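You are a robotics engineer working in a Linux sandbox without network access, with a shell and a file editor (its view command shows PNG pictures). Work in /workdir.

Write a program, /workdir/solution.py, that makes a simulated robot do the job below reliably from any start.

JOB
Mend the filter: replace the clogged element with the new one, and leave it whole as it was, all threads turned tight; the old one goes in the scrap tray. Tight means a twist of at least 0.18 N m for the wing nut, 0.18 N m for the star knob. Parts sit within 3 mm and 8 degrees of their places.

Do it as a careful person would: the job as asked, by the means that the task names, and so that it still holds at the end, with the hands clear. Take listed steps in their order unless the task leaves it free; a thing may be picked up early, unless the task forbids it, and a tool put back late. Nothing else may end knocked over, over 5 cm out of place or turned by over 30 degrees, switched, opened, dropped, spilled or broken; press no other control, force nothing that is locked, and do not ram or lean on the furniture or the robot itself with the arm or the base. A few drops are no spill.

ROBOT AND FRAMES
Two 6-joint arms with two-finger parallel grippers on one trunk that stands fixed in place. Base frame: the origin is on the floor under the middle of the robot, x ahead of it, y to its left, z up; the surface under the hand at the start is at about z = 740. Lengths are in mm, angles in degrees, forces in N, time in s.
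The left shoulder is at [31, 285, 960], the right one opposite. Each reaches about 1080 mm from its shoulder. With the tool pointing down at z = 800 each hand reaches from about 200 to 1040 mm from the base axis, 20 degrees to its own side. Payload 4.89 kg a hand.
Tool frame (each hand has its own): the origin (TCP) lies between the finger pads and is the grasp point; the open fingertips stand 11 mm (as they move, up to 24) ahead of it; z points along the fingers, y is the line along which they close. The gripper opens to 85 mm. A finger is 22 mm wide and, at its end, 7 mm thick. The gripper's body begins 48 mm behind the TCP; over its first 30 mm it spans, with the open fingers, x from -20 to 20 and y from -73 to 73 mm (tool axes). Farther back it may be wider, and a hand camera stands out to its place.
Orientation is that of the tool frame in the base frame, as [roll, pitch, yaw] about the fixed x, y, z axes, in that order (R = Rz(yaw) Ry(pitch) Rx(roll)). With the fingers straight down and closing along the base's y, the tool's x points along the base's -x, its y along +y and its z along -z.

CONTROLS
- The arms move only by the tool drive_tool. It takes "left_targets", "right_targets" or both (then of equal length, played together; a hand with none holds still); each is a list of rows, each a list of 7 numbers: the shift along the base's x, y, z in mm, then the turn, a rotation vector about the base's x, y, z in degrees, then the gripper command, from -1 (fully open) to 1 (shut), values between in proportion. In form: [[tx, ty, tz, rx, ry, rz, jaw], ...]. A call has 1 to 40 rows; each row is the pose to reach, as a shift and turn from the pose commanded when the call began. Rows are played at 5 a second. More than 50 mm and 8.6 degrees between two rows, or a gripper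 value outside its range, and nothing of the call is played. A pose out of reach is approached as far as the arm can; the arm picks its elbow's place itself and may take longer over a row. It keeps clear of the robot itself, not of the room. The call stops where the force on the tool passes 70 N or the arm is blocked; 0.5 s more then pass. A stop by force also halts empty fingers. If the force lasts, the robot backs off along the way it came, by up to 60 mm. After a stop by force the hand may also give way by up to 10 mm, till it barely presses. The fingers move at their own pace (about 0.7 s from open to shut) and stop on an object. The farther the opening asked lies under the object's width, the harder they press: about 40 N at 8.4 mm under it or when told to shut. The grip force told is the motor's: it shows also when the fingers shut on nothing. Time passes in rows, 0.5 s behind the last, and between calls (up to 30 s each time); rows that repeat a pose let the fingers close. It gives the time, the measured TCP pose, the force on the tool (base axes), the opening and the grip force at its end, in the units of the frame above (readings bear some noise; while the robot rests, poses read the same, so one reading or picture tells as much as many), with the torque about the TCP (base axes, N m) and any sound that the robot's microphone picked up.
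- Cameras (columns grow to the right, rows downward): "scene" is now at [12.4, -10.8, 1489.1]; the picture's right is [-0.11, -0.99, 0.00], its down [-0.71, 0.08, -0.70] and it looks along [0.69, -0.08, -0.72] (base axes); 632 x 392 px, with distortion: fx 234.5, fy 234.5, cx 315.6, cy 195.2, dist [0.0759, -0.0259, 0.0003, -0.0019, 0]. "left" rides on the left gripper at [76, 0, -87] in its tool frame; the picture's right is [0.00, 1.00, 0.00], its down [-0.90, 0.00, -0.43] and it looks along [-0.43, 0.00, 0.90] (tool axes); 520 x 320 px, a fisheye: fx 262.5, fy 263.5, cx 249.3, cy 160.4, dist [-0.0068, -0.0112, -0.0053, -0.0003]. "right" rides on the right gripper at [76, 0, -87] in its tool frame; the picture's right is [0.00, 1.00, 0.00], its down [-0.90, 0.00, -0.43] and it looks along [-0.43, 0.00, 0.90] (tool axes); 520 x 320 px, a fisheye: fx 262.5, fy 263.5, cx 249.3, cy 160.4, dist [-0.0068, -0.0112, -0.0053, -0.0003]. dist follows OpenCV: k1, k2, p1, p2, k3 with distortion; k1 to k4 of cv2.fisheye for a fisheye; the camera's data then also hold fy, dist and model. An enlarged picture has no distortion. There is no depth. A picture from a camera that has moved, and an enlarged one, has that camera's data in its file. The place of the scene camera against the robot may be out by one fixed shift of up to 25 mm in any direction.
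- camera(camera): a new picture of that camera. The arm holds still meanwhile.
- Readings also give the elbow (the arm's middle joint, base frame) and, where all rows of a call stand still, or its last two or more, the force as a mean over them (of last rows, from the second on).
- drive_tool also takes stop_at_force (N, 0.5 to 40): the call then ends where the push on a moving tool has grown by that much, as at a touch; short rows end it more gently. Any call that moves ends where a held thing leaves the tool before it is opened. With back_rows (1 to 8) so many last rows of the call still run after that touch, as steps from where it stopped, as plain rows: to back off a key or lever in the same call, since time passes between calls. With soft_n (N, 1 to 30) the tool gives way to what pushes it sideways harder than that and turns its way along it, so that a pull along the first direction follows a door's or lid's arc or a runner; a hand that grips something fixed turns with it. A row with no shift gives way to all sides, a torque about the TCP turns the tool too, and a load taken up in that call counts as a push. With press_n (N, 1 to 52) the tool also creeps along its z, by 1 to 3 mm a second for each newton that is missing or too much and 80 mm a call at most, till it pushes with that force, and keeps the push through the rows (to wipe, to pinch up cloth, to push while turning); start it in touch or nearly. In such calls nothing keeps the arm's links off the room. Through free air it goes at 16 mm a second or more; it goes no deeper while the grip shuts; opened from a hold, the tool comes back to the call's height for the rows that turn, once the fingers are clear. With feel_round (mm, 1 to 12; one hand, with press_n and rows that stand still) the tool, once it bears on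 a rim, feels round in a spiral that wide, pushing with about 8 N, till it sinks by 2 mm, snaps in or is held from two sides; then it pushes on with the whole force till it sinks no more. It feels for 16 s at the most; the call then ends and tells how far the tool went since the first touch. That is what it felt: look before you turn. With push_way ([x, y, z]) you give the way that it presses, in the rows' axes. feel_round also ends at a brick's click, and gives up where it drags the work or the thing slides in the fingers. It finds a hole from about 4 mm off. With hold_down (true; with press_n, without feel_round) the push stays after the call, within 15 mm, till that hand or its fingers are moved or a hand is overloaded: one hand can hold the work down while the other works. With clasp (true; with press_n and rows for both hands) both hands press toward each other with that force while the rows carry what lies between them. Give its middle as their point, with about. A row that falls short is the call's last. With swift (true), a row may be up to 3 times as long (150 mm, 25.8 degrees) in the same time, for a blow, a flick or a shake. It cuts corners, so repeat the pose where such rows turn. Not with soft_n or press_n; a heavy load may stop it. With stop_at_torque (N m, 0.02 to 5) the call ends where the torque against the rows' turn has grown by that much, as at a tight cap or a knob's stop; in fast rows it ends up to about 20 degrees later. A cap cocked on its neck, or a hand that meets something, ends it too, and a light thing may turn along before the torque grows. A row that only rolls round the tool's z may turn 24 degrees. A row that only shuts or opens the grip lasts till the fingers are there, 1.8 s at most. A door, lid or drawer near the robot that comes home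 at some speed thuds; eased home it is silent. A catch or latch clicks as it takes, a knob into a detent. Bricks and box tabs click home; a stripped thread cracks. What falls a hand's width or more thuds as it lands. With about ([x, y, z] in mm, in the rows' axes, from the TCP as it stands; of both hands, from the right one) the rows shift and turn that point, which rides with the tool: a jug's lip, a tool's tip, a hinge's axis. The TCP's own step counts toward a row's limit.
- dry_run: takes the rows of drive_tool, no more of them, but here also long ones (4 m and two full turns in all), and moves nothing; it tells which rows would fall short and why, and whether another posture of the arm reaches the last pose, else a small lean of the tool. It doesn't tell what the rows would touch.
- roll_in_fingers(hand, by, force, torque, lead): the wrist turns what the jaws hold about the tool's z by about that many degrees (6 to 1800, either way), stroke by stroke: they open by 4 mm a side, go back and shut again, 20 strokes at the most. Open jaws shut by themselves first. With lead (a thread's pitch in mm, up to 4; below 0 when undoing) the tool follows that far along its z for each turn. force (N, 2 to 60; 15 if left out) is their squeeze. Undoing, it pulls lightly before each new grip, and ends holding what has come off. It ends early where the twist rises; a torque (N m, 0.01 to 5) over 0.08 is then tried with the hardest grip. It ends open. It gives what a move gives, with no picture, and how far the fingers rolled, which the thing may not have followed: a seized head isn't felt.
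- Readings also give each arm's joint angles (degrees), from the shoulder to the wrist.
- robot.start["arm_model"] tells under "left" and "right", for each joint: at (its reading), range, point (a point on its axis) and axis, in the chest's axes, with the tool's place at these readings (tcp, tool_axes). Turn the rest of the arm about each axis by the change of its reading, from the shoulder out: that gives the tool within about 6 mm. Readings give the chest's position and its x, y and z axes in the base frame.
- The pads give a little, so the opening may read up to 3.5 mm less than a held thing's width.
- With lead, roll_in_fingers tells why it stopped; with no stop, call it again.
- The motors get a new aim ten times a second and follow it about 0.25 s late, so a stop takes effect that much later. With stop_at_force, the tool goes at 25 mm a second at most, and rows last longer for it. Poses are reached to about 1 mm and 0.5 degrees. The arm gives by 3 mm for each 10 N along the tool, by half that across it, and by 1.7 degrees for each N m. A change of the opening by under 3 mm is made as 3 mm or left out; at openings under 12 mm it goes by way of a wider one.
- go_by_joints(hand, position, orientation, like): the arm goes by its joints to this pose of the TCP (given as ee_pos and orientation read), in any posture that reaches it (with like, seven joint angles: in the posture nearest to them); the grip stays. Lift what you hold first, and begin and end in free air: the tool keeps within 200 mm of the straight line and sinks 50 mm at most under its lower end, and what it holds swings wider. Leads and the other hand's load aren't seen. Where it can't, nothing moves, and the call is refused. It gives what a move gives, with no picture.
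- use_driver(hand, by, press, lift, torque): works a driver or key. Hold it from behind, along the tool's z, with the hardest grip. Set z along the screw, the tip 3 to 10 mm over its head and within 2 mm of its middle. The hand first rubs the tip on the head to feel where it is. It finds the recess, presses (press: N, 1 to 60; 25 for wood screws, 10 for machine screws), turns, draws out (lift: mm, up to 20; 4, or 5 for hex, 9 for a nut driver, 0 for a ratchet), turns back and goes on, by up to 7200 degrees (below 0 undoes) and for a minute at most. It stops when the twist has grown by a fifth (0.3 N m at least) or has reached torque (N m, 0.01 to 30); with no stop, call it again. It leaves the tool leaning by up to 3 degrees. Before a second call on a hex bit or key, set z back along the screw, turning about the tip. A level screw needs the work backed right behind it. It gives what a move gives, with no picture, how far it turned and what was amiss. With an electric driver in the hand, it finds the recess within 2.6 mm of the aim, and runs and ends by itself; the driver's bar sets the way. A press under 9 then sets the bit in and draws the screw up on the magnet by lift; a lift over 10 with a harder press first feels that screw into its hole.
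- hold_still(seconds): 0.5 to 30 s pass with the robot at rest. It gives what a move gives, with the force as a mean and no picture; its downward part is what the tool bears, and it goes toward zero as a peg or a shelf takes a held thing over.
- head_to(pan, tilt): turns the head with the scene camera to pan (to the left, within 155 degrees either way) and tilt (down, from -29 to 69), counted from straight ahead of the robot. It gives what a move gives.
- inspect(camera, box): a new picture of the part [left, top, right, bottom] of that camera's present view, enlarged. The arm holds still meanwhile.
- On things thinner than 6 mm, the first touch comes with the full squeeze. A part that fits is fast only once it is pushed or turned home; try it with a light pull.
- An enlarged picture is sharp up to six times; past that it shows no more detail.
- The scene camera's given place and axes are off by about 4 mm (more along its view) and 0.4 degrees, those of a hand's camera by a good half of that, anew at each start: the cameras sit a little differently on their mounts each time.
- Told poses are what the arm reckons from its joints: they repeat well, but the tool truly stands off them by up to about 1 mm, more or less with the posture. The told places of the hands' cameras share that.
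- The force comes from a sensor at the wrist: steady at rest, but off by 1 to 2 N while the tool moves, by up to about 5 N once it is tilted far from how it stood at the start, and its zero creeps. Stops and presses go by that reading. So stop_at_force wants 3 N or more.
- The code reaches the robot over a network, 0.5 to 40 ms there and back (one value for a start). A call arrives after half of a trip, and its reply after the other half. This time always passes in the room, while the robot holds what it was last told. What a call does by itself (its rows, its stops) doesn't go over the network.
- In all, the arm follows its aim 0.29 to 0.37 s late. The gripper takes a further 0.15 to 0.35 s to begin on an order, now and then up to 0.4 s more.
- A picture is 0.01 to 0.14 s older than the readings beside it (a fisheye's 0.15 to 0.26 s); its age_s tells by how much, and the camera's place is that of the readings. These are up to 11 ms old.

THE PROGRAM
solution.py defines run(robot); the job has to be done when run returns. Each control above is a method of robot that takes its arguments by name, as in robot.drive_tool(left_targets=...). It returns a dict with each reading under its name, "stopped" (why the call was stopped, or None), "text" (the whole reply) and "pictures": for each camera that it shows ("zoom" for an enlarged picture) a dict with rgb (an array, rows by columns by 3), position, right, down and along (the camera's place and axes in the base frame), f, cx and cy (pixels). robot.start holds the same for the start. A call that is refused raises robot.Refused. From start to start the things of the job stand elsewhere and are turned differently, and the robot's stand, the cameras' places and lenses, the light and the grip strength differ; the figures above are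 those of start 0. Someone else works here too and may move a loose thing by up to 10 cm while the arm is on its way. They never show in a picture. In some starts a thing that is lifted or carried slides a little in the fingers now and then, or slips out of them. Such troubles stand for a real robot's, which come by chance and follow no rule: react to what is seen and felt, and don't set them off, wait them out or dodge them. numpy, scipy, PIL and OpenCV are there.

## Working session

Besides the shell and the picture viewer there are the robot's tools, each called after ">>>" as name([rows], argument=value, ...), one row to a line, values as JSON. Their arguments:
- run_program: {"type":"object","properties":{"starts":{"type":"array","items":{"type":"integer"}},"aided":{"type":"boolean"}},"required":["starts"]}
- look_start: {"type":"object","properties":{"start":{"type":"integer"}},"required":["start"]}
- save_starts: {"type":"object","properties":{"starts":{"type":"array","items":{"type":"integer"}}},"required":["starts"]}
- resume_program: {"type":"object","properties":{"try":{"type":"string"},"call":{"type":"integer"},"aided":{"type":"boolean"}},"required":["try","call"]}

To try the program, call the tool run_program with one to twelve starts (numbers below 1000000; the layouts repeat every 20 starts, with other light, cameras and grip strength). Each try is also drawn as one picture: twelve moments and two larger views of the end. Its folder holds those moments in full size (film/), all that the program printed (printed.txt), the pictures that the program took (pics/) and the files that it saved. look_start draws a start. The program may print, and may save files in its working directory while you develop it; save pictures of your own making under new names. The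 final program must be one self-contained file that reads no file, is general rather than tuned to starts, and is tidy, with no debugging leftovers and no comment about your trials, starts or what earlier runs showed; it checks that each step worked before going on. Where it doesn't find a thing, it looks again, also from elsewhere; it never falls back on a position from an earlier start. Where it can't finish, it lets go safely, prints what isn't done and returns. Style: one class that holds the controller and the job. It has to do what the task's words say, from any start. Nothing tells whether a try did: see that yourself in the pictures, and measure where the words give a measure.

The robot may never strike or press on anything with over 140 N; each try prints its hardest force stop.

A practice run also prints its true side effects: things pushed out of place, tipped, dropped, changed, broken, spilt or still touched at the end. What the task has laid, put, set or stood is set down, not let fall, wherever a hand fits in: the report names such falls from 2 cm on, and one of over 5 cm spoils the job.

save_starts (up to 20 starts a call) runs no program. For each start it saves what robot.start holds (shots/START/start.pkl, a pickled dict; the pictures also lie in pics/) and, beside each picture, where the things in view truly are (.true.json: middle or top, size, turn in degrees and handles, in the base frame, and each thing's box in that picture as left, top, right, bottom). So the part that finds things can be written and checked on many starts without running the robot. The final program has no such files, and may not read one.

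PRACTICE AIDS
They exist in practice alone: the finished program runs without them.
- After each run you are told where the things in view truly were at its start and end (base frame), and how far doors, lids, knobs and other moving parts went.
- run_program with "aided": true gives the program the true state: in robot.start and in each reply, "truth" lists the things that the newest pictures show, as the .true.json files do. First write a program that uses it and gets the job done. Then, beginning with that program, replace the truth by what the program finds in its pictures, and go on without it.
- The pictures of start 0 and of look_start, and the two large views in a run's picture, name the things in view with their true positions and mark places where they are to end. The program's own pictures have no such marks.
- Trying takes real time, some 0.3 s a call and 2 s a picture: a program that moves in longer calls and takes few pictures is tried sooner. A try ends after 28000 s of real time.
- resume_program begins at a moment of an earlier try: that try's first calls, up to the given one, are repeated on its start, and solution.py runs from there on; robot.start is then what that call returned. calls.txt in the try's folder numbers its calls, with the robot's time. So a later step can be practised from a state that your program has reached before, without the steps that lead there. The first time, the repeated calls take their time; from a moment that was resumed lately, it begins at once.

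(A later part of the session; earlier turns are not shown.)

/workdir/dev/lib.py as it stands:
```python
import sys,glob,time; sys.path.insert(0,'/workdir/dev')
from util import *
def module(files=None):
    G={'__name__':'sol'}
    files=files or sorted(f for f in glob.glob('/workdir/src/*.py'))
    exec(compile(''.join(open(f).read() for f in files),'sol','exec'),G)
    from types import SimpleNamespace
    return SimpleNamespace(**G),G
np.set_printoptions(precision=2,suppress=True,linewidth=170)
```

```bash
cd /workdir && cut -c1-230 runs/015_start14/printed.txt; cat dev/t3.py dev/t4.py dev/util.py
```

```text
[0 0] STEP survey
[2 0]   match l filter [0.62] [832.43  81.06 780.  ] -0 err [2.43 1.06 0.  ] tilt 0
[4 0]   match l new element [0.73] [793.91 278.67 740.  ] -0 err [1.91 2.67 0.  ] tilt 0
[5 0]   match l scrap tray [0.64] [ 751.83 -277.93  740.  ] 90 err [1.83 2.07]
[5 0]   main left leaflet (array([521.43, 205.06]), 84)
done: find the things
[5 0] STEP calibrate
[8 22]   match l star knob [0.54] [831.04  79.79 906.  ] 30 err [ 1.04 -0.21  0.  ] tilt 0 dyaw 0
[10 26]   touch True -0.8 z 955.2 yaw -15 F [0.4 0.6 0.7] Tz 0.01 w 0.0 g 21.9
[13 30]   match l star knob [0.67] [829.7   80.32 909.28] 30 err [-0.3   0.32  3.28] tilt 0 dyaw 0
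[15 34]   match l star knob [0.66] [829.63  80.23 909.07] 30 err [-0.37  0.23  3.07] tilt 0 dyaw 0
[17 36]   match l star knob [0.7] [829.64  80.24 908.39] 30 err [-0.36  0.24  2.39] tilt 0 dyaw 0
[19 41]   match l star knob [0.71] [829.95  80.14 908.34] 30 err [-0.05  0.14  2.34] tilt 0 dyaw 0
[21 46]   match l star knob [0.68] [829.53  79.94 908.85] 30 err [-0.47 -0.06  2.85] tilt 0 dyaw 0
[23 48]   match l star knob [0.66] [829.51  79.87 909.21] 30 err [-0.49 -0.13  3.21] tilt 0 dyaw 0
[23 48]   axis [829.65  80.12 739.2 ] mount [0.03 0.   3.75] [ 0.03 -0.03  0.  ]
done: measure the filter
[23 48] STEP remove star knob
[25 52]   match l star knob [0.66] [829.94  80.03 905.28] 30 err [-0.06  0.03 -0.72] tilt 0 dyaw 0
[28 60]   grasp l star knob [829.94  80.03 936.28 -29.88   0.  ] z 936.5 yaw -30 F [-1.1 -1.7  0. ] Tz -0.03 w 32.7 g 28.9
[52 136]   unscrew -5N -8N -9N -5N -5N -5N -7N -0N
[56 145]   grip star knob [0.63, 0.65] True moved [-0.89  0.36  0.76] lean -0.1 foot [702.05 -72.32 808.32] err [ 0.09  0.65 -1.68] tilt 0 dyaw -0
[58 152]   touch True -0.8 z 770.4 yaw 0 F [0.  0.4 0.8] Tz 0.03 w 32.7 g 28.2
[59 152]   grip star knob [0.67, 0.67] True moved [0.13 0.   0.36] lean -0.1 foot [700.9  -72.71 738.07] err [-0.18  0.25 -1.93] tilt 0 dyaw 1
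[62 157]   match l star knob [0.67] [700.61 -72.9  739.2 ] 0 err [-0.39  0.1  -0.8 ] tilt 0 dyaw 0
done: take the star knob off
[62 157] STEP remove hood
[64 160]   match l hood [0.71] [830.52  80.44 778.46] -0 err [ 0.52  0.44 -1.54] tilt 0
[67 170]   grasp l hood [826.52  80.44 913.96   0.   -12.  ] z 913.8 yaw 0 F [-0.5  0.5 -0.2] Tz -0.01 w 34.8 g 28.8
[70 182]   grip hood [0.72, 0.72] True moved [ 0.61 -0.14  0.41] lean -12.4 foot [943.76 279.2  808.44] err [-0.35  0.2  -1.56] tilt 1
[72 189]   touch True -1.2 z 873.9 yaw -0 F [-0.6  1.2 -0.6] Tz -0.03 w 34.8 g 28.8
[73 189]   grip hood [0.71, 0.71] True moved [-0.48  0.18 -0.33] lean -12.4 foot [945.92 279.48 738.46] err [-0.08  0.48 -1.54] tilt 0
[76 193]   match l hood [0.72] [944.42 279.63 739.2 ] 0 err [-0.58  0.63 -0.8 ] tilt 0
done: take the hood off
[76 193] STEP remove wing nut
[78 197]   match l wing nut [0.63] [829.91  80.13 859.31] 90 err [-0.09  0.13 -0.69] tilt 0 dyaw 0
[81 207]   grasp l wing nut [829.91  80.13 885.01 -89.9    0.  ] z 885.0 yaw -90 F [-0.4  0.5 -0.4] Tz 0.02 w 15.9 g 28.7
[117 303]   unscrew -11N -6N -8N -6N -8N -9N -8N -8N -8N -5N -5N -0N
[121 314]   grip wing nut [0.66, 0.66] True moved [ 0.67 -0.14  0.56] lean 0.2 foot [699.66 190.12 808.56] err [-0.33  0.09 -1.44] tilt 0 dyaw -0
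[123 322]   touch True -0.5 z 764.9 yaw -75 F [-0.4 -0.2 -0.1] Tz -0.01 w 15.9 g 29.0
[124 322]   grip wing nut [0.64, 0.65] True moved [-0.03  0.25 -0.26] lean 0.2 foot [699.51 189.96 738.92] err [-0.47  0.93 -1.08] tilt 0 dyaw -0
[127 327]   match l wing nut [0.66] [699.59 189.44 739.2 ] 81 err [-0.41  0.44 -0.8 ] tilt 0 dyaw -0
done: take the wing nut off
[127 327] STEP remove retaining plate
[129 332]   match l retaining plate [0.61] [830.01  80.2  838.41] -0 err [ 0.01  0.2  -0.09] tilt 0
[132 340]   grasp l retaining plate [830.01  80.2  873.41   0.     0.  ] z 873.3 yaw 0 F [-1.2 -0.4  0. ] Tz 0.01 w 21.9 g 29.1
[135 346]   grip retaining plate [0.6, 0.6] True moved [-1.38 -0.29  1.24] lean 0.0 foot [670.99  22.37 807.57] err [ 0.    0.38 -1.93] tilt 0
[137 353]   touch True -1.1 z 774.2 yaw 30 F [-0.3  0.3 -0.2] Tz 0.01 w 21.9 g 28.6
[138 353]   grip retaining plate [0.68, 0.68] True moved [ 1.05  0.04 -0.76] lean 0.0 foot [669.34  22.01 738.84] err [-0.73  0.01 -1.66] tilt 0
[141 357]   match l retaining plate [0.73] [669.62  22.14 739.2 ] 30 err [-0.38  0.14 -0.3 ] tilt 0
done: take the retaining plate off
[141 357] STEP scrap clogged element
[143 357]   match l scrap tray [0.2] NONE [701.65 -71.88 739.2 ] 
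[144 357]   match l scrap tray [0.36] NONE [565.65 228.12 739.2 ] 
[146 357]   match r scrap tray [0.67] [ 751.25 -290.34  739.2 ] 90 err [  1.25 -10.34]
[149 370]   match r clogged element [0.68] [828.24  78.15 782.2 ] -0 err [-1.76 -1.85  2.2 ] tilt 0
[152 380]   grasp r clogged element [ 824.07   70.93  845.2  -120.     25.  ] z 846.1 yaw -120 F [ 1.2 -1.9  2.6] Tz -0.04 w 57.5 g 28.2
[155 388]   grip clogged element [0.59, 0.71] True moved [-6.63 -2.39  9.11] lean 25.9 foot [ 747.33 -290.81  802.12] err [-3.05 -2.33  1.12] tilt 1
[157 395]   touch True +1.9 z 819.9 yaw -120 F [ 0.  -0.1  2. ] Tz 0.03 w 57.2 g 28.0
[158 395]   grip clogged element [0.69, 0.7] True moved [ 0.42  0.38 -0.07] lean 25.9 foot [ 751.46 -290.56  745.32] err [-2.23 -1.73  1.32] tilt 0
[161 398]   match r clogged element [0.61] [ 751.17 -291.12  743.2 ] 0 err [-2.83 -2.12 -0.8 ] tilt 0
[163 398]   match l scrap tray [0.51] [ 751.41 -239.9   739.2 ] 90 err [ 1.41 40.1 ]
done: put the clogged element in the tray
[163 398] STEP install new element
[168 413]   match l new element [0.72] [791.73 276.94 740.  ] -0 err [-0.27  0.94  0.  ] tilt 0
[171 421]   grasp l new element [ 787.56  269.72  803.   -120.     25.  ] z 803.2 yaw -120 F [-1.3 -1.2  0.6] Tz -0.07 w 57.5 g 28.5
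[174 426]   grip new element [0.74, 0.75] True moved [-0.73 -0.02  1.19] lean 25.5 foot [829.99  79.76 931.69] err [-0.21  0.56 -1.31] tilt 0
[177 439]   touch True -0.6 z 843.2 yaw -135 F [-1.9 -0.9  0.9] Tz -0.06 w 57.5 g 28.2
[178 439]   grip new element [0.64, 0.64] True moved [ 0.43 -0.38  0.15] lean 25.5 foot [830.24  80.13 778.63] err [-0.68  1.21 -1.37] tilt 0
[181 444]   match l new element [0.69] [830.25  79.86 779.51] -15 err [-0.75 -0.14 -0.49] tilt 0
done: fit the new element
[181 444] STEP install retaining plate
[184 452]   match l retaining plate [0.7] [669.44  22.15 739.2 ] 30 err [-0.56  0.15 -0.3 ] tilt 0
[187 459]   grasp l retaining plate [669.44  22.15 774.2   44.8    0.  ] z 773.9 yaw 45 F [-0.4 -0.2 -0.4] Tz -0.02 w 21.6 g 28.4
[190 464]   grip retaining plate [0.61, 0.61] True moved [-0.09  0.36  0.53] lean 0.3 foot [829.8   80.28 933.17] err [-0.12  0.24 -1.33] tilt 1
[192 472]   touch True -0.6 z 872.8 yaw 14 F [-1.   0.   0.6] Tz 0.0 w 21.6 g 29.2
[193 472]   grip retaining plate [0.61, 0.6] True moved [ 0.69 -0.25 -0.53] lean 0.3 foot [828.87  79.4  838.11] err [-0.16  0.35 -1.39] tilt 0
[196 477]   match l retaining plate [0.65] [829.1   79.56 838.44] -0 err [ 0.1   0.56 -0.06] tilt 0
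done: fit the retaining plate
[196 477] STEP install wing nut
[198 482]   match l wing nut [0.67] [699.83 189.29 739.2 ] 81 err [-0.17  0.29 -0.8 ] tilt 0 dyaw -0
[201 489]   grasp l wing nut [699.83 189.29 764.9   80.94   0.  ] z 764.9 yaw 81 F [-0.7 -0.3  0.1] Tz 0.02 w 15.9 g 29.1
[204 496]   grip wing nut [0.65, 0.66] True moved [0.74 0.91 0.21] lean 0.0 foot [828.36  81.02 936.29] err [-0.64  0.04 -0.71] tilt 0 dyaw 0
[206 503]   touch True +0.1 z 892.4 yaw 0 F [-0.1  0.5  0.8] Tz 0.01 w 15.9 g 28.9
[207 503]   grip wing nut [0.53, 0.53] True moved [-0.07  0.05  0.09] lean -0.0 foot [829.52  80.17 866.4 ] err [-0.48  0.18 -0.6 ] tilt 0 dyaw 0
[210 507]   match l wing nut [0.54] [829.54  80.15 867.02] 0 err [-0.46  0.15  0.02] tilt 0 dyaw 0
[212 510]   match l wing nut [0.54] [829.33  80.18 867.2 ] 0 err [-0.67  0.18  0.2 ] tilt 0 dyaw 0
[215 518]   grasp l wing nut [829.33  80.18 892.9    0.19   0.  ] z 893.1 yaw 0 F [-0.2 -2.5  0. ] Tz 0.02 w 15.9 g 29.2
[244 642]   screw 182d:0.03 -8N 180d:0.02 180d:0.03 180d:0.04 180d:0.03 180d:0.03 180d:0.03 180d:0.03 180d:0.03 180d:0.02 180d:0.03 180d:0.10 12d:0.09 10d:0.32 3d:0.35 z 885.7 yaw -27 F [ 0.6 -4.   0. ] Tz 0.35 w 15.9 g 28.7
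[247 645]   match l wing nut [0.61] [829.63  80.4  859.64] 1 err [-0.37  0.4  -0.36] tilt 0 dyaw 0
done: fit the wing nut
[247 645] STEP install hood
[249 651]   match l hood [0.73] [944.61 279.26 739.2 ] 0 err [-0.39  0.26 -0.8 ] tilt 0
[252 658]   grasp l hood [940.61 279.26 874.7    0.   -12.  ] z 875.0 yaw 0 F [-0.7  0.   0.2] Tz 0.0 w 34.3 g 29.1
[255 669]   grip hood [0.69, 0.7] True moved [-0.3   0.3   1.23] lean -12.0 foot [830.12  80.68 931.95] err [ 0.23 -0.32 -2.05] tilt 0
[258 681]   touch True -1.4 z 914.7 yaw -1 F [-0.8 -0.2  1. ] Tz -0.02 w 34.3 g 28.9
[259 681]   grip hood [0.66, 0.46] True moved [ 0.19  0.42 -0.57] lean -12.0 foot [831.41  80.44 778.31] err [-0.03  0.44 -1.69] tilt 0
[262 687]   match l hood [0.65] [830.86  80.69 777.59] -1 err [ 0.86  0.69 -2.41] tilt 0
done: fit the hood
[262 687] STEP install star knob
[264 690]   match l star knob [0.69] [700.66 -72.91 739.2 ] 1 err [-0.34  0.09 -0.8 ] tilt 0 dyaw 1
[267 697]   grasp l star knob [700.66 -72.91 770.2  -59.44   0.  ] z 770.3 yaw -59 F [-0.5 -0.1  0.2] Tz 0.01 w 32.7 g 28.8
[270 702]   grip star knob [0.64, 0.63] True moved [-0.17  0.48  0.68] lean 0.1 foot [830.26  80.1  981.22] err [ 0.24  0.1  -1.78] tilt 0 dyaw 0
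[272 710]   touch True -1.4 z 942.1 yaw 0 F [-0.3 -0.1  0.9] Tz 0.01 w 32.7 g 28.7
[273 710]   grip star knob [0.68, 0.68] True moved [-0.12 -0.3   0.  ] lean 0.1 foot [829.92  80.06 910.32] err [-0.08  0.04 -1.68] tilt 0 dyaw -0
[276 714]   match l star knob [0.65] [829.9   80.14 911.19] 1 err [-0.1   0.14 -0.81] tilt 0 dyaw -0
[278 716]   match l star knob [0.65] [829.75  80.14 911.26] 1 err [-0.25  0.14 -0.74] tilt 0 dyaw -0
[281 723]   grasp l star knob [829.75  80.14 942.26   0.9    0.  ] z 942.4 yaw 1 F [-0.3 -0.4  1. ] Tz -0.01 w 32.7 g 28.7
[299 832]   screw 183d:0.04 -8N 300d:0.03 300d:0.00 300d:0.03 300d:0.01 300d:0.01 300d:0.03 *180d:-0.18 12d:0.42 z 936.8 yaw -74 F [ 0.3 -0.3 -0.2] Tz 0.42 w 32.4 g 29.0
[302 835]   match l star knob [0.66] [829.64  80.04 905.23] 47 err [-0.36  0.04 -0.77] tilt 0 dyaw 0
done: fit the star knob
[302 835] STEP withdraw
The filter is mended.
[304 840] END
from lib import *
V,G=module(['/workdir/src/a_vision.py','/workdir/src/b_things.py'])
things={'filter hood':(V.new_thing('h',V.HOOD,[('red',145,17),('dark',80,45)]),40),'new element':(V.new_thing('e',V.ELEMENT,[('orange',60,29)]),0),'scrap':(V.new_thing('t',V.TRAY,[('red',15,65)],180),0)}
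for s in range(20):
    st=start(s); T=truth(s); out=[]
    for n,(th,z) in things.items():
        c=np.array(T[n].get('centre') or T[n]['top'])
        for cam in ('left','right'):
            p=st['pictures'][cam]; p['tool']=V.pose_of(np.array(st[cam+'_ee_pos']),V.turn('xyz',st[cam+'_orientation'])); p['opening']=85
            S=V.sightings(p,th,np.array([700,0,740+z]),600)
            S=S[(S[:,0]>330)&(S[:,0]<1050)]
            S=S[V.in_view(p,S+V.UP*th.shape.height)]
            d=[V.apart(x,c) for x in S]; k=int(np.argmin(d)) if d else -1
            out.append(f"{n[:3]} {cam[0]} "+(f"#{k}/{len(S)} {d[k]:4.0f}" if d and d[k]<40 else f"--/{len(S)}     "))
    t=time.time(); F=np.array(T['filter hood']['centre'])*[1,1,0]+[0,0,740]; pics=list(st['pictures'].values())
    P,sc=V.best_leaflet(pics,F,600,15,np.arange(-180,180,7.5)); P2,s2=V.best_leaflet(pics,P[:3,3],24,4,V.heading(P)+np.arange(-8,8.1,1))
    print(s,' | '.join(out),P2[:2,3],round(V.heading(P2)),round(float(sc),2),round(float(s2),2),LEAF.get(s),round(time.time()-t,1),flush=True)
from lib import *
V,G=module(['/workdir/src/%s.py'%n for n in ('a_vision','b_things','c_arms','d_job')])
L=dict(LEAF); L.update({12:(594,495,89),13:(986,-149,-88),16:(954,-299,-106),17:(930,-181,-86),19:(936,-295,-100)})
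G['ATTEMPTS']=1
class R: 
    class Refused(Exception): pass
class F(V.FilterMender):
    def setup(s,n):
        s.T=truth(n); s.n=n; s.log=[]; s.minroom=99; s.rows=0
    def tool(s,h): return V.tool_pose(h.aim)
    def play(s,h,aims,openings=None,**g):
        aims=np.array(aims); ok=V.arm_balls(h,aims)[2]>0; s.rows+=len(aims)
        if not ok.all(): s.log.append('UNREACH')
        h.aim=aims[-1]; h.opening=np.broadcast_to(h.opening if openings is None else openings,len(aims))[-1]; return False
    def move(s,h,c):
        if len(c)>1:
            w=[h.aim,*c]; a=np.concatenate([V.steps_between(a,b,10,5) for a,b in zip(w,w[1:])]); r=s.gauge(h,s.other(h).aim)(a)
            if len(c)>3 or r.min()<8: s.log.append(f'via{len(c)}:{r.min():.0f}')
        V.FilterMender.move(s,h,c)
    def survey(s):
        T=s.T; s.place_filter([*T['filter hood']['centre'][:2],740.]); x,y,a=L[s.n]
        s.leaflet.pose=V.pose_of([x,y,740],V.turn('z',a)); s.new.pose=V.pose_of([*T['new element']['centre'][:2],740]); s.tray.pose=V.pose_of([*T['scrap']['top'][:2],740],V.turn('z',90))
        s.main=max(s.hands,key=s.fitness); s.log.append(str([int(s.fitness(h)[2]) for h in s.hands]))
    def calibrate(s): pass
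    def search(s,*a): pass
    def examine(s,*a): pass
    def check_grip(s,*a): pass
    def holds(s,*a): return True
    def touch_down(s,h,z,b): h.aim=V.aim_with(h.aim,z); return True
    def unscrew(s,h,p,z): h.aim=V.aim_with(h.aim,yaw=V.facing(h,h.aim)+V.ROLL)
    def screw(s,h,p,*a): h.aim=V.aim_with(h.aim,yaw=V.facing(h,h.aim)-V.ROLL); p.pose=V.pose_of(s.axis+V.UP*p.seat)
    def put(s,h,place):
        p=h.load; a,r=s.best_aim(h,p,V.pose_of(place),h.grip,15)
        s.log.append(f"{h.side[0]}:{p.name.split()[0][:4]}>{tuple(np.int32(place[:2]-s.axis[:2]).tolist())}y{a[3]:.0f}r{min(r,99):.0f}".replace('>(0, 0)','').replace('y0r','r')); V.FilterMender.put(s,h,place)
    def grasp(s,h,p,g):
        a,r=s.best_aim(h,p,p.pose,g,p.period or 15)
        if r<45 or p.shape is V.ELEMENT: s.log.append(f"[{p.name[:3]} y{a[3]:.0f}L{a[4]:.0f} r{r:.0f}]")
        return V.FilterMender.grasp(s,h,p,g)
for n in map(int,sys.argv[1:]) if sys.argv[1:] else range(20):
    r=R(); r.start=start(n); f=F(r); f.setup(n); t=time.time()
    G['print']=lambda *a: f.log.append(' '.join(map(str,a)).upper()) if a[0] not in('done:','The filter is mended.') else None
    f.run(); print(n,f.rows,round(time.time()-t,1),' '.join(f.log)[:330],flush=True)
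import json,pickle,glob,numpy as np,cv2
from PIL import Image
LEAF={0:(887,-346,-102),1:(907,-286,-84),2:(1031,-122,-96),3:(938,-148,-87),4:(489,287,94),5:(948,-98,-92),6:(960,-178,-77),7:(946,-253,-96),8:(900,-254,-103),9:(542,291,92),10:(950,-152,-90),11:(859,-250,-83),12:(590,587,83),14:(523,209,85),15:(815,-346,-92),18:(567,328,80)}
def start(s): return pickle.load(open(f'/workdir/shots/{s}/start.pkl','rb'))
def truth(s):
    th={}
    for f in glob.glob(f'/workdir/shots/{s}/pics/*.true.json'):
        for t in json.load(open(f))['things']: th[t['name']]=t
    return th
def load(png):
    p=json.load(open(png[:-4]+'.json'))
    p={k:(np.array(v) if isinstance(v,list) else v) for k,v in p.items()}
    p['rgb']=np.array(Image.open(png).convert('RGB')); return p
def sheet(ims,cols,out,w=None):
    if w: ims=[cv2.resize(i,(w,int(i.shape[0]*w/i.shape[1])),interpolation=cv2.INTER_AREA) for i in ims]
    H=max(i.shape[0] for i in ims); W=max(i.shape[1] for i in ims); rows=-(-len(ims)//cols)
    S=np.zeros((H*rows,W*cols,3),np.uint8)
    for k,i in enumerate(ims): S[H*(k//cols):H*(k//cols)+i.shape[0],W*(k%cols):W*(k%cols)+i.shape[1]]=i
    Image.fromarray(S).save(out)
```

```bash
cd /workdir && sed -n '240,247p;294,304p' runs/015_start14/calls.txt | cut -c1-200; cat > solution.py <<'EOF'
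import numpy as np
def run(robot):
    def go(deg, n=1, **g):
        rows=[[0,0,0,0,0,deg*(i+1)/n,1] for i in range(n)]
        r=robot.drive_tool(left_targets=rows, **g)
        extra=[l for l in r['text'].split('\n') if not l.startswith(('left','right','chest','head pan','time_s','stopped','truth','stops so far'))]
        print(deg, 'yaw', r['left_orientation'][2], 'Tz', r['left_wrist_torque'][2], 'F', r['left_force'], 'w', r['left_width'], r['stopped'], extra)
        return r
    r=robot.hold_still(seconds=0.5); print(r['left_orientation'], r['left_wrist_torque'])
    for i in range(12): go(5)
    for i in range(40):
        r=go(-3)
        if 'crack' in r['text']: break
EOF
```

```text
240 634.2 s drive_tool
241 638.8 s drive_tool
242 639.8 s drive_tool
243 640.8 s drive_tool
244 641.5 s drive_tool
245 643.1 s drive_tool
246 645.3 s drive_tool
247 645.3 s inspect
294 807.1 s drive_tool
295 813.0 s drive_tool
296 820.4 s drive_tool
297 825.7 s drive_tool
298 830.6 s drive_tool
299 831.6 s drive_tool
300 833.0 s drive_tool
301 835.2 s drive_tool
302 835.2 s inspect
303 839.2 s drive_tool
304 840.0 s drive_tool
```

>>> resume_program(try="015_start14", call=299)

```text
start 14: the program ran to its end; ended at 875 s after 53 calls; force stops 0; side effects: fl knob is still touched; picture: runs/016_start14/film.png
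truly, at the start (base frame, mm): new element middle [792.0, 276.0, 772.0], turned -162.0 degrees; filter hood middle [830.0, 80.0, 843.0], turned 90.0 degrees; star knob middle [830.0, 80.0, 919.0], turned 90.0 degrees; scrap top [750.0, -280.0, 744.0], turned 90.0 degrees; leaflet middle [523.0, 209.0, 873.0], turned 85.0 degrees
truly, at the end (base frame, mm): new element middle [830.0, 79.0, 812.0], turned -177.0 degrees; filter hood middle [830.0, 80.0, 843.0], turned 90.0 degrees; star knob middle [830.0, 80.0, 919.0], turned 85.0 degrees; clogged element middle [754.0, -289.0, 776.0], turned 88.0 degrees; scrap top [750.0, -280.0, 744.0], turned 90.0 degrees; leaflet middle [523.0, 209.0, 873.0], turned 85.0 degrees; scrap tray middle [750.0, -280.0, 755.0], turned 90.0 degrees
ne []
5 yaw 146.7 Tz -0.03 F [-0.5, 0.2, 0.0] w 32.4 None []
5 yaw 151.8 Tz -0.02 F [-0.8, 0.1, 0.0] w 32.4 None []
5 yaw 156.5 Tz -0.02 F [-0.7, -0.1, 0.1] w 32.4 None []
5 yaw 161.5 Tz -0.05 F [-0.6, 0.4, -0.1] w 32.4 None []
5 yaw 166.4 Tz -0.01 F [-0.7, -0.1, -0.2] w 32.4 None []
-3 yaw 163.9 Tz 0.02 F [-0.6, 0.4, 0.0] w 32.4 None []
-3 yaw 160.7 Tz 0.03 F [-0.7, -0.1, 0.0] w 32.4 None []
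-3 yaw 157.8 Tz 0.03 F [-1.0, -0.5, -0.1] w 32.4 None []
-3 yaw 154.5 Tz 0.0 F [-0.2, 0.0, -0.2] w 32.4 None []
-3 yaw 151.8 Tz 0.01 F [-0.6, -0.3, -0.1] w 32.4 None []
-3 yaw 148.7 Tz 0.01 F [-0.7, -0.1, 0.1] w 32.4 None []
-3 yaw 145.8 Tz 0.03 F [-0.3, 0.2, 0.2] w 32.4 None []
-3 yaw 142.7 Tz 0.03 F [-0.7, 0.1, -0.1] w 32.4 None []
-3 yaw 139.8 Tz 0.01 F [-0.5, 0.1, 0.1] w 32.4 None []
-3 yaw 136.6 Tz 0.02 F [-0.4, -0.2, 0.0] w 32.4 None []
-3 yaw 133.8 Tz 0.02 F [-0.4, 0.4, 0.1] w 32.4 None []
-3 yaw 130.8 Tz 0.04 F [-0.7, -0.3, -0.3] w 32.4 None []
-3 yaw 127.7 Tz -0.03 F [-0.8, -0.1, 0.0] w 32.4 None []
-3 yaw 124.9 Tz 0.02 F [-2.9, 0.1, 1.0] w 32.4 None []
-3 yaw 121.9 Tz 0.05 F [-1.9, -0.2, 1.1] w 32.4 None []
-3 yaw 119.0 Tz 0.11 F [-0.6, -0.5, 0.8] w 32.4 None []
-3 yaw 116.1 Tz 0.28 F [-2.1, -0.2, 1.1] w 32.4 None []
-3 yaw 113.3 Tz 0.35 F [0.6, -0.2, 0.0] w 32.4 None []
-3 yaw 110.4 Tz 0.41 F [0.8, -0.5, 0.0] w 32.4 None []
-3 yaw 107.3 Tz 0.43 F [-0.4, -0.4, 0.0] w 32.4 None []
-3 yaw 104.5 Tz 0.51 F [0.4, -0.5, -0.2] w 32.4 None []
-3 yaw 101.6 Tz 0.56 F [0.7, -0.3, -0.1] w 32.4 None []
-3 yaw 98.8 Tz 0.61 F [-0.4, -0.2, 0.3] w 32.4 None []
-3 yaw 95.7 Tz 0.63 F [-0.1, -0.1, 0.3] w 32.7 None []
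-3 yaw 93.1 Tz 0.76 F [-2.0, 0.0, 0.9] w 32.7 None []
-3 yaw 90.2 Tz 0.77 F [-1.7, 0.1, 0.3] w 32.7 None []
-3 yaw 87.1 Tz 0.81 F [-1.3, 0.1, 0.1] w 32.7 None []
-3 yaw 84.4 Tz 0.95 F [-1.3, 0.0, 0.4] w 33.2 None []
-3 yaw 81.2 Tz 0.76 F [-1.2, -1.2, 0.8] w 34.0 None []
-3 yaw 78.2 Tz 0.75 F [-1.7, 0.3, 0.9] w 34.3 None []
-3 yaw 74.8 Tz 0.43 F [-2.2, 0.4, -1.8] w 35.1 None []
-3 yaw 71.8 Tz 0.65 F [-1.2, -0.6, -0.9] w 35.6 None []
-3 yaw 69.0 Tz 0.63 F [-1.9, -0.3, -0.8] w 35.6 None []
-3 yaw 65.8 Tz 0.55 F [-2.3, 0.2, -0.1] w 35.9 None []
-3 yaw 62.9 Tz 0.57 F [-1.9, 0.4, -1.0] w 36.5 None []
-3 yaw 59.3 Tz 0.44 F [-2.0, -1.1, -1.0] w 36.5 None []
-3 yaw 56.6 Tz 0.51 F [-5.5, 0.0, -1.1] w 36.5 None []
-3 yaw 53.6 Tz 0.46 F [0.1, -1.3, -2.4] w 36.5 None []
-3 yaw 50.6 Tz 0.45 F [0.2, 0.3, -1.2] w 36.5 None []
-3 yaw 47.6 Tz 0.31 F [-1.6, 0.5, -2.7] w 36.5 None []
```

```bash
cd /workdir && cut -c1-150 runs/016_start14/printed.txt | head -14; cat > solution.py <<'EOF'
import numpy as np
def run(robot):
    def go(deg, n=1, **g):
        rows=[[0,0,0,0,0,deg*(i+1)/n,1] for i in range(n)]
        r=robot.drive_tool(left_targets=rows, **g)
        extra=[l for l in r['text'].split('\n') if not l.startswith(('left','right','chest','head pan','time_s','stopped','truth','stops so far'))]
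        print(deg, 'yaw', r['left_orientation'][2], 'Tz', r['left_wrist_torque'][2], 'F', r['left_force'], 'w', r['left_width'], r['stopped'], extra)
        return r
    r=robot.hold_still(seconds=0.5); print(r['left_orientation'], r['left_wrist_torque'])
    for i in range(9): go(5)
    for i in range(34):
        r=go(-3)
        if 'crack' in r['text']: break
EOF
```

```text
[180.0, 0.3, 107.2] [-0.1, -0.58, 0.26]
5 yaw 110.9 Tz -0.31 F [0.0, 0.7, 0.2] w 32.4 None []
5 yaw 116.5 Tz -0.22 F [-1.7, 0.4, 1.1] w 32.4 None []
5 yaw 121.5 Tz -0.14 F [0.6, 0.1, -0.2] w 32.4 None []
5 yaw 126.7 Tz -0.04 F [-1.4, 1.8, 0.5] w 32.4 None []
5 yaw 131.6 Tz -0.03 F [-0.7, 0.6, 0.1] w 32.4 None []
5 yaw 136.5 Tz -0.04 F [-0.9, -0.1, -0.4] w 32.4 None []
5 yaw 141.5 Tz -0.02 F [-0.5, 0.3, 0.0] w 32.4 None []
5 yaw 146.7 Tz -0.03 F [-0.5, 0.2, 0.0] w 32.4 None []
5 yaw 151.8 Tz -0.02 F [-0.8, 0.1, 0.0] w 32.4 None []
5 yaw 156.5 Tz -0.02 F [-0.7, -0.1, 0.1] w 32.4 None []
5 yaw 161.5 Tz -0.05 F [-0.6, 0.4, -0.1] w 32.4 None []
5 yaw 166.4 Tz -0.01 F [-0.7, -0.1, -0.2] w 32.4 None []
-3 yaw 163.9 Tz 0.02 F [-0.6, 0.4, 0.0] w 32.4 None []
```

>>> resume_program(try="015_start14", call=244)

```text
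start 14: the program ran to its end; ended at 677 s after 44 calls; force stops 0; side effects: fl wing is still touched; picture: runs/017_start14/film.png
truly, at the start (base frame, mm): new element middle [792.0, 276.0, 772.0], turned -162.0 degrees; filter hood middle [830.0, 80.0, 843.0], turned 90.0 degrees; star knob middle [830.0, 80.0, 919.0], turned 90.0 degrees; scrap top [750.0, -280.0, 744.0], turned 90.0 degrees; leaflet middle [523.0, 209.0, 873.0], turned 85.0 degrees
truly, at the end (base frame, mm): new element middle [830.0, 79.0, 812.0], turned -177.0 degrees; retaining plate middle [829.0, 79.0, 849.0], turned 90.0 degrees; filter hood middle [945.0, 279.0, 803.0], turned 90.0 degrees; wing nut middle [830.0, 80.0, 870.0], turned 138.0 degrees; star knob middle [701.0, -73.0, 753.0], turned 60.0 degrees; clogged element middle [754.0, -289.0, 776.0], turned 88.0 degrees; scrap top [750.0, -280.0, 744.0], turned 90.0 degrees; leaflet middle [523.0, 209.0, 873.0], turned 85.0 degrees; scrap tray middle [750.0, -280.0, 755.0], turned 90.0 degrees
[179.9, 0.4, 153.6] [-0.02, -0.2, 0.25]
5 yaw 157.9 Tz -0.1 F [-1.3, -2.6, 0.2] w 15.9 None []
5 yaw 163.0 Tz -0.07 F [-0.8, -1.6, 0.0] w 15.9 None []
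5 yaw 167.9 Tz -0.13 F [-0.2, -2.5, -0.3] w 15.7 None []
5 yaw 172.8 Tz -0.15 F [-3.5, -2.9, 0.2] w 15.7 None []
5 yaw 177.8 Tz -0.14 F [-2.1, -3.0, 0.0] w 15.9 None []
5 yaw -177.1 Tz -0.09 F [-1.2, -3.2, -0.1] w 15.9 None []
5 yaw -171.7 Tz -0.06 F [-1.2, -3.6, -0.2] w 15.9 None []
5 yaw -167.0 Tz -0.07 F [-0.7, -3.5, -0.4] w 15.7 None []
5 yaw -161.9 Tz -0.09 F [-1.8, -3.5, -0.1] w 15.9 None []
-3 yaw -164.7 Tz 0.08 F [-1.9, -2.8, 0.4] w 15.7 None []
-3 yaw -167.5 Tz 0.08 F [0.6, -3.1, 0.1] w 15.7 None []
-3 yaw -170.3 Tz 0.15 F [1.0, -3.4, -0.2] w 15.7 None []
-3 yaw -173.5 Tz 0.14 F [2.1, -3.6, -0.1] w 15.9 None []
-3 yaw -176.5 Tz 0.13 F [0.3, -3.7, -0.2] w 15.9 None []
-3 yaw -179.6 Tz 0.08 F [3.0, -3.7, -0.2] w 15.9 None []
-3 yaw 177.2 Tz 0.07 F [0.4, -3.4, -0.1] w 15.9 None []
-3 yaw 174.2 Tz 0.06 F [0.1, -3.8, -0.1] w 15.9 None []
-3 yaw 171.5 Tz 0.06 F [0.1, -3.3, -0.3] w 15.7 None []
-3 yaw 168.6 Tz 0.07 F [-0.1, -3.1, -0.3] w 15.7 None []
-3 yaw 165.6 Tz 0.09 F [0.0, -2.9, -0.4] w 15.9 None []
-3 yaw 162.7 Tz 0.1 F [-0.6, -3.3, -0.5] w 15.9 None []
-3 yaw 159.5 Tz 0.1 F [0.1, -3.6, -0.2] w 15.9 None []
-3 yaw 156.6 Tz 0.09 F [-0.1, -3.1, -0.2] w 15.9 None []
-3 yaw 154.0 Tz 0.27 F [0.4, -3.6, -0.2] w 15.9 None []
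-3 yaw 151.0 Tz 0.45 F [-0.3, -3.2, -0.2] w 15.9 None []
-3 yaw 148.1 Tz 0.45 F [-1.1, -3.5, 0.5] w 15.9 None []
-3 yaw 145.3 Tz 0.54 F [0.1, -3.9, -0.5] w 15.9 None []
-3 yaw 142.5 Tz 0.6 F [-1.2, -3.6, 0.0] w 16.5 None []
-3 yaw 139.4 Tz 0.62 F [-0.7, -3.4, -0.3] w 16.5 None []
-3 yaw 136.6 Tz 0.68 F [-0.6, -3.5, -0.1] w 16.5 None []
-3 yaw 133.8 Tz 0.75 F [-2.1, -3.8, 0.6] w 16.7 None []
-3 yaw 131.0 Tz 0.82 F [-1.1, -4.1, 0.8] w 16.7 None []
-3 yaw 127.9 Tz 0.92 F [1.6, -4.1, -0.1] w 16.7 None []
-3 yaw 124.9 Tz 0.95 F [-1.6, -3.8, 0.8] w 17.3 None []
-3 yaw 122.1 Tz 0.97 F [0.7, -3.8, -0.1] w 17.3 None []
-3 yaw 119.3 Tz 1.12 F [-0.6, -3.7, 0.0] w 17.6 None []
-3 yaw 116.5 Tz 1.09 F [-0.7, -4.0, 0.0] w 18.4 None []
-3 yaw 113.5 Tz 1.19 F [-1.9, -1.0, 0.6] w 19.2 None []
-3 yaw 110.4 Tz 1.2 F [0.1, -0.8, 0.0] w 19.7 None []
-3 yaw 107.4 Tz 1.26 F [0.5, -0.5, -0.1] w 20.5 None []
-3 yaw 104.7 Tz 1.3 F [-1.2, -0.2, 0.6] w 21.3 None []
-3 yaw 101.6 Tz 1.32 F [-1.5, -0.6, 0.9] w 21.6 None []
-3 yaw 98.7 Tz 1.38 F [0.0, -1.0, 0.0] w 22.4 None []
```

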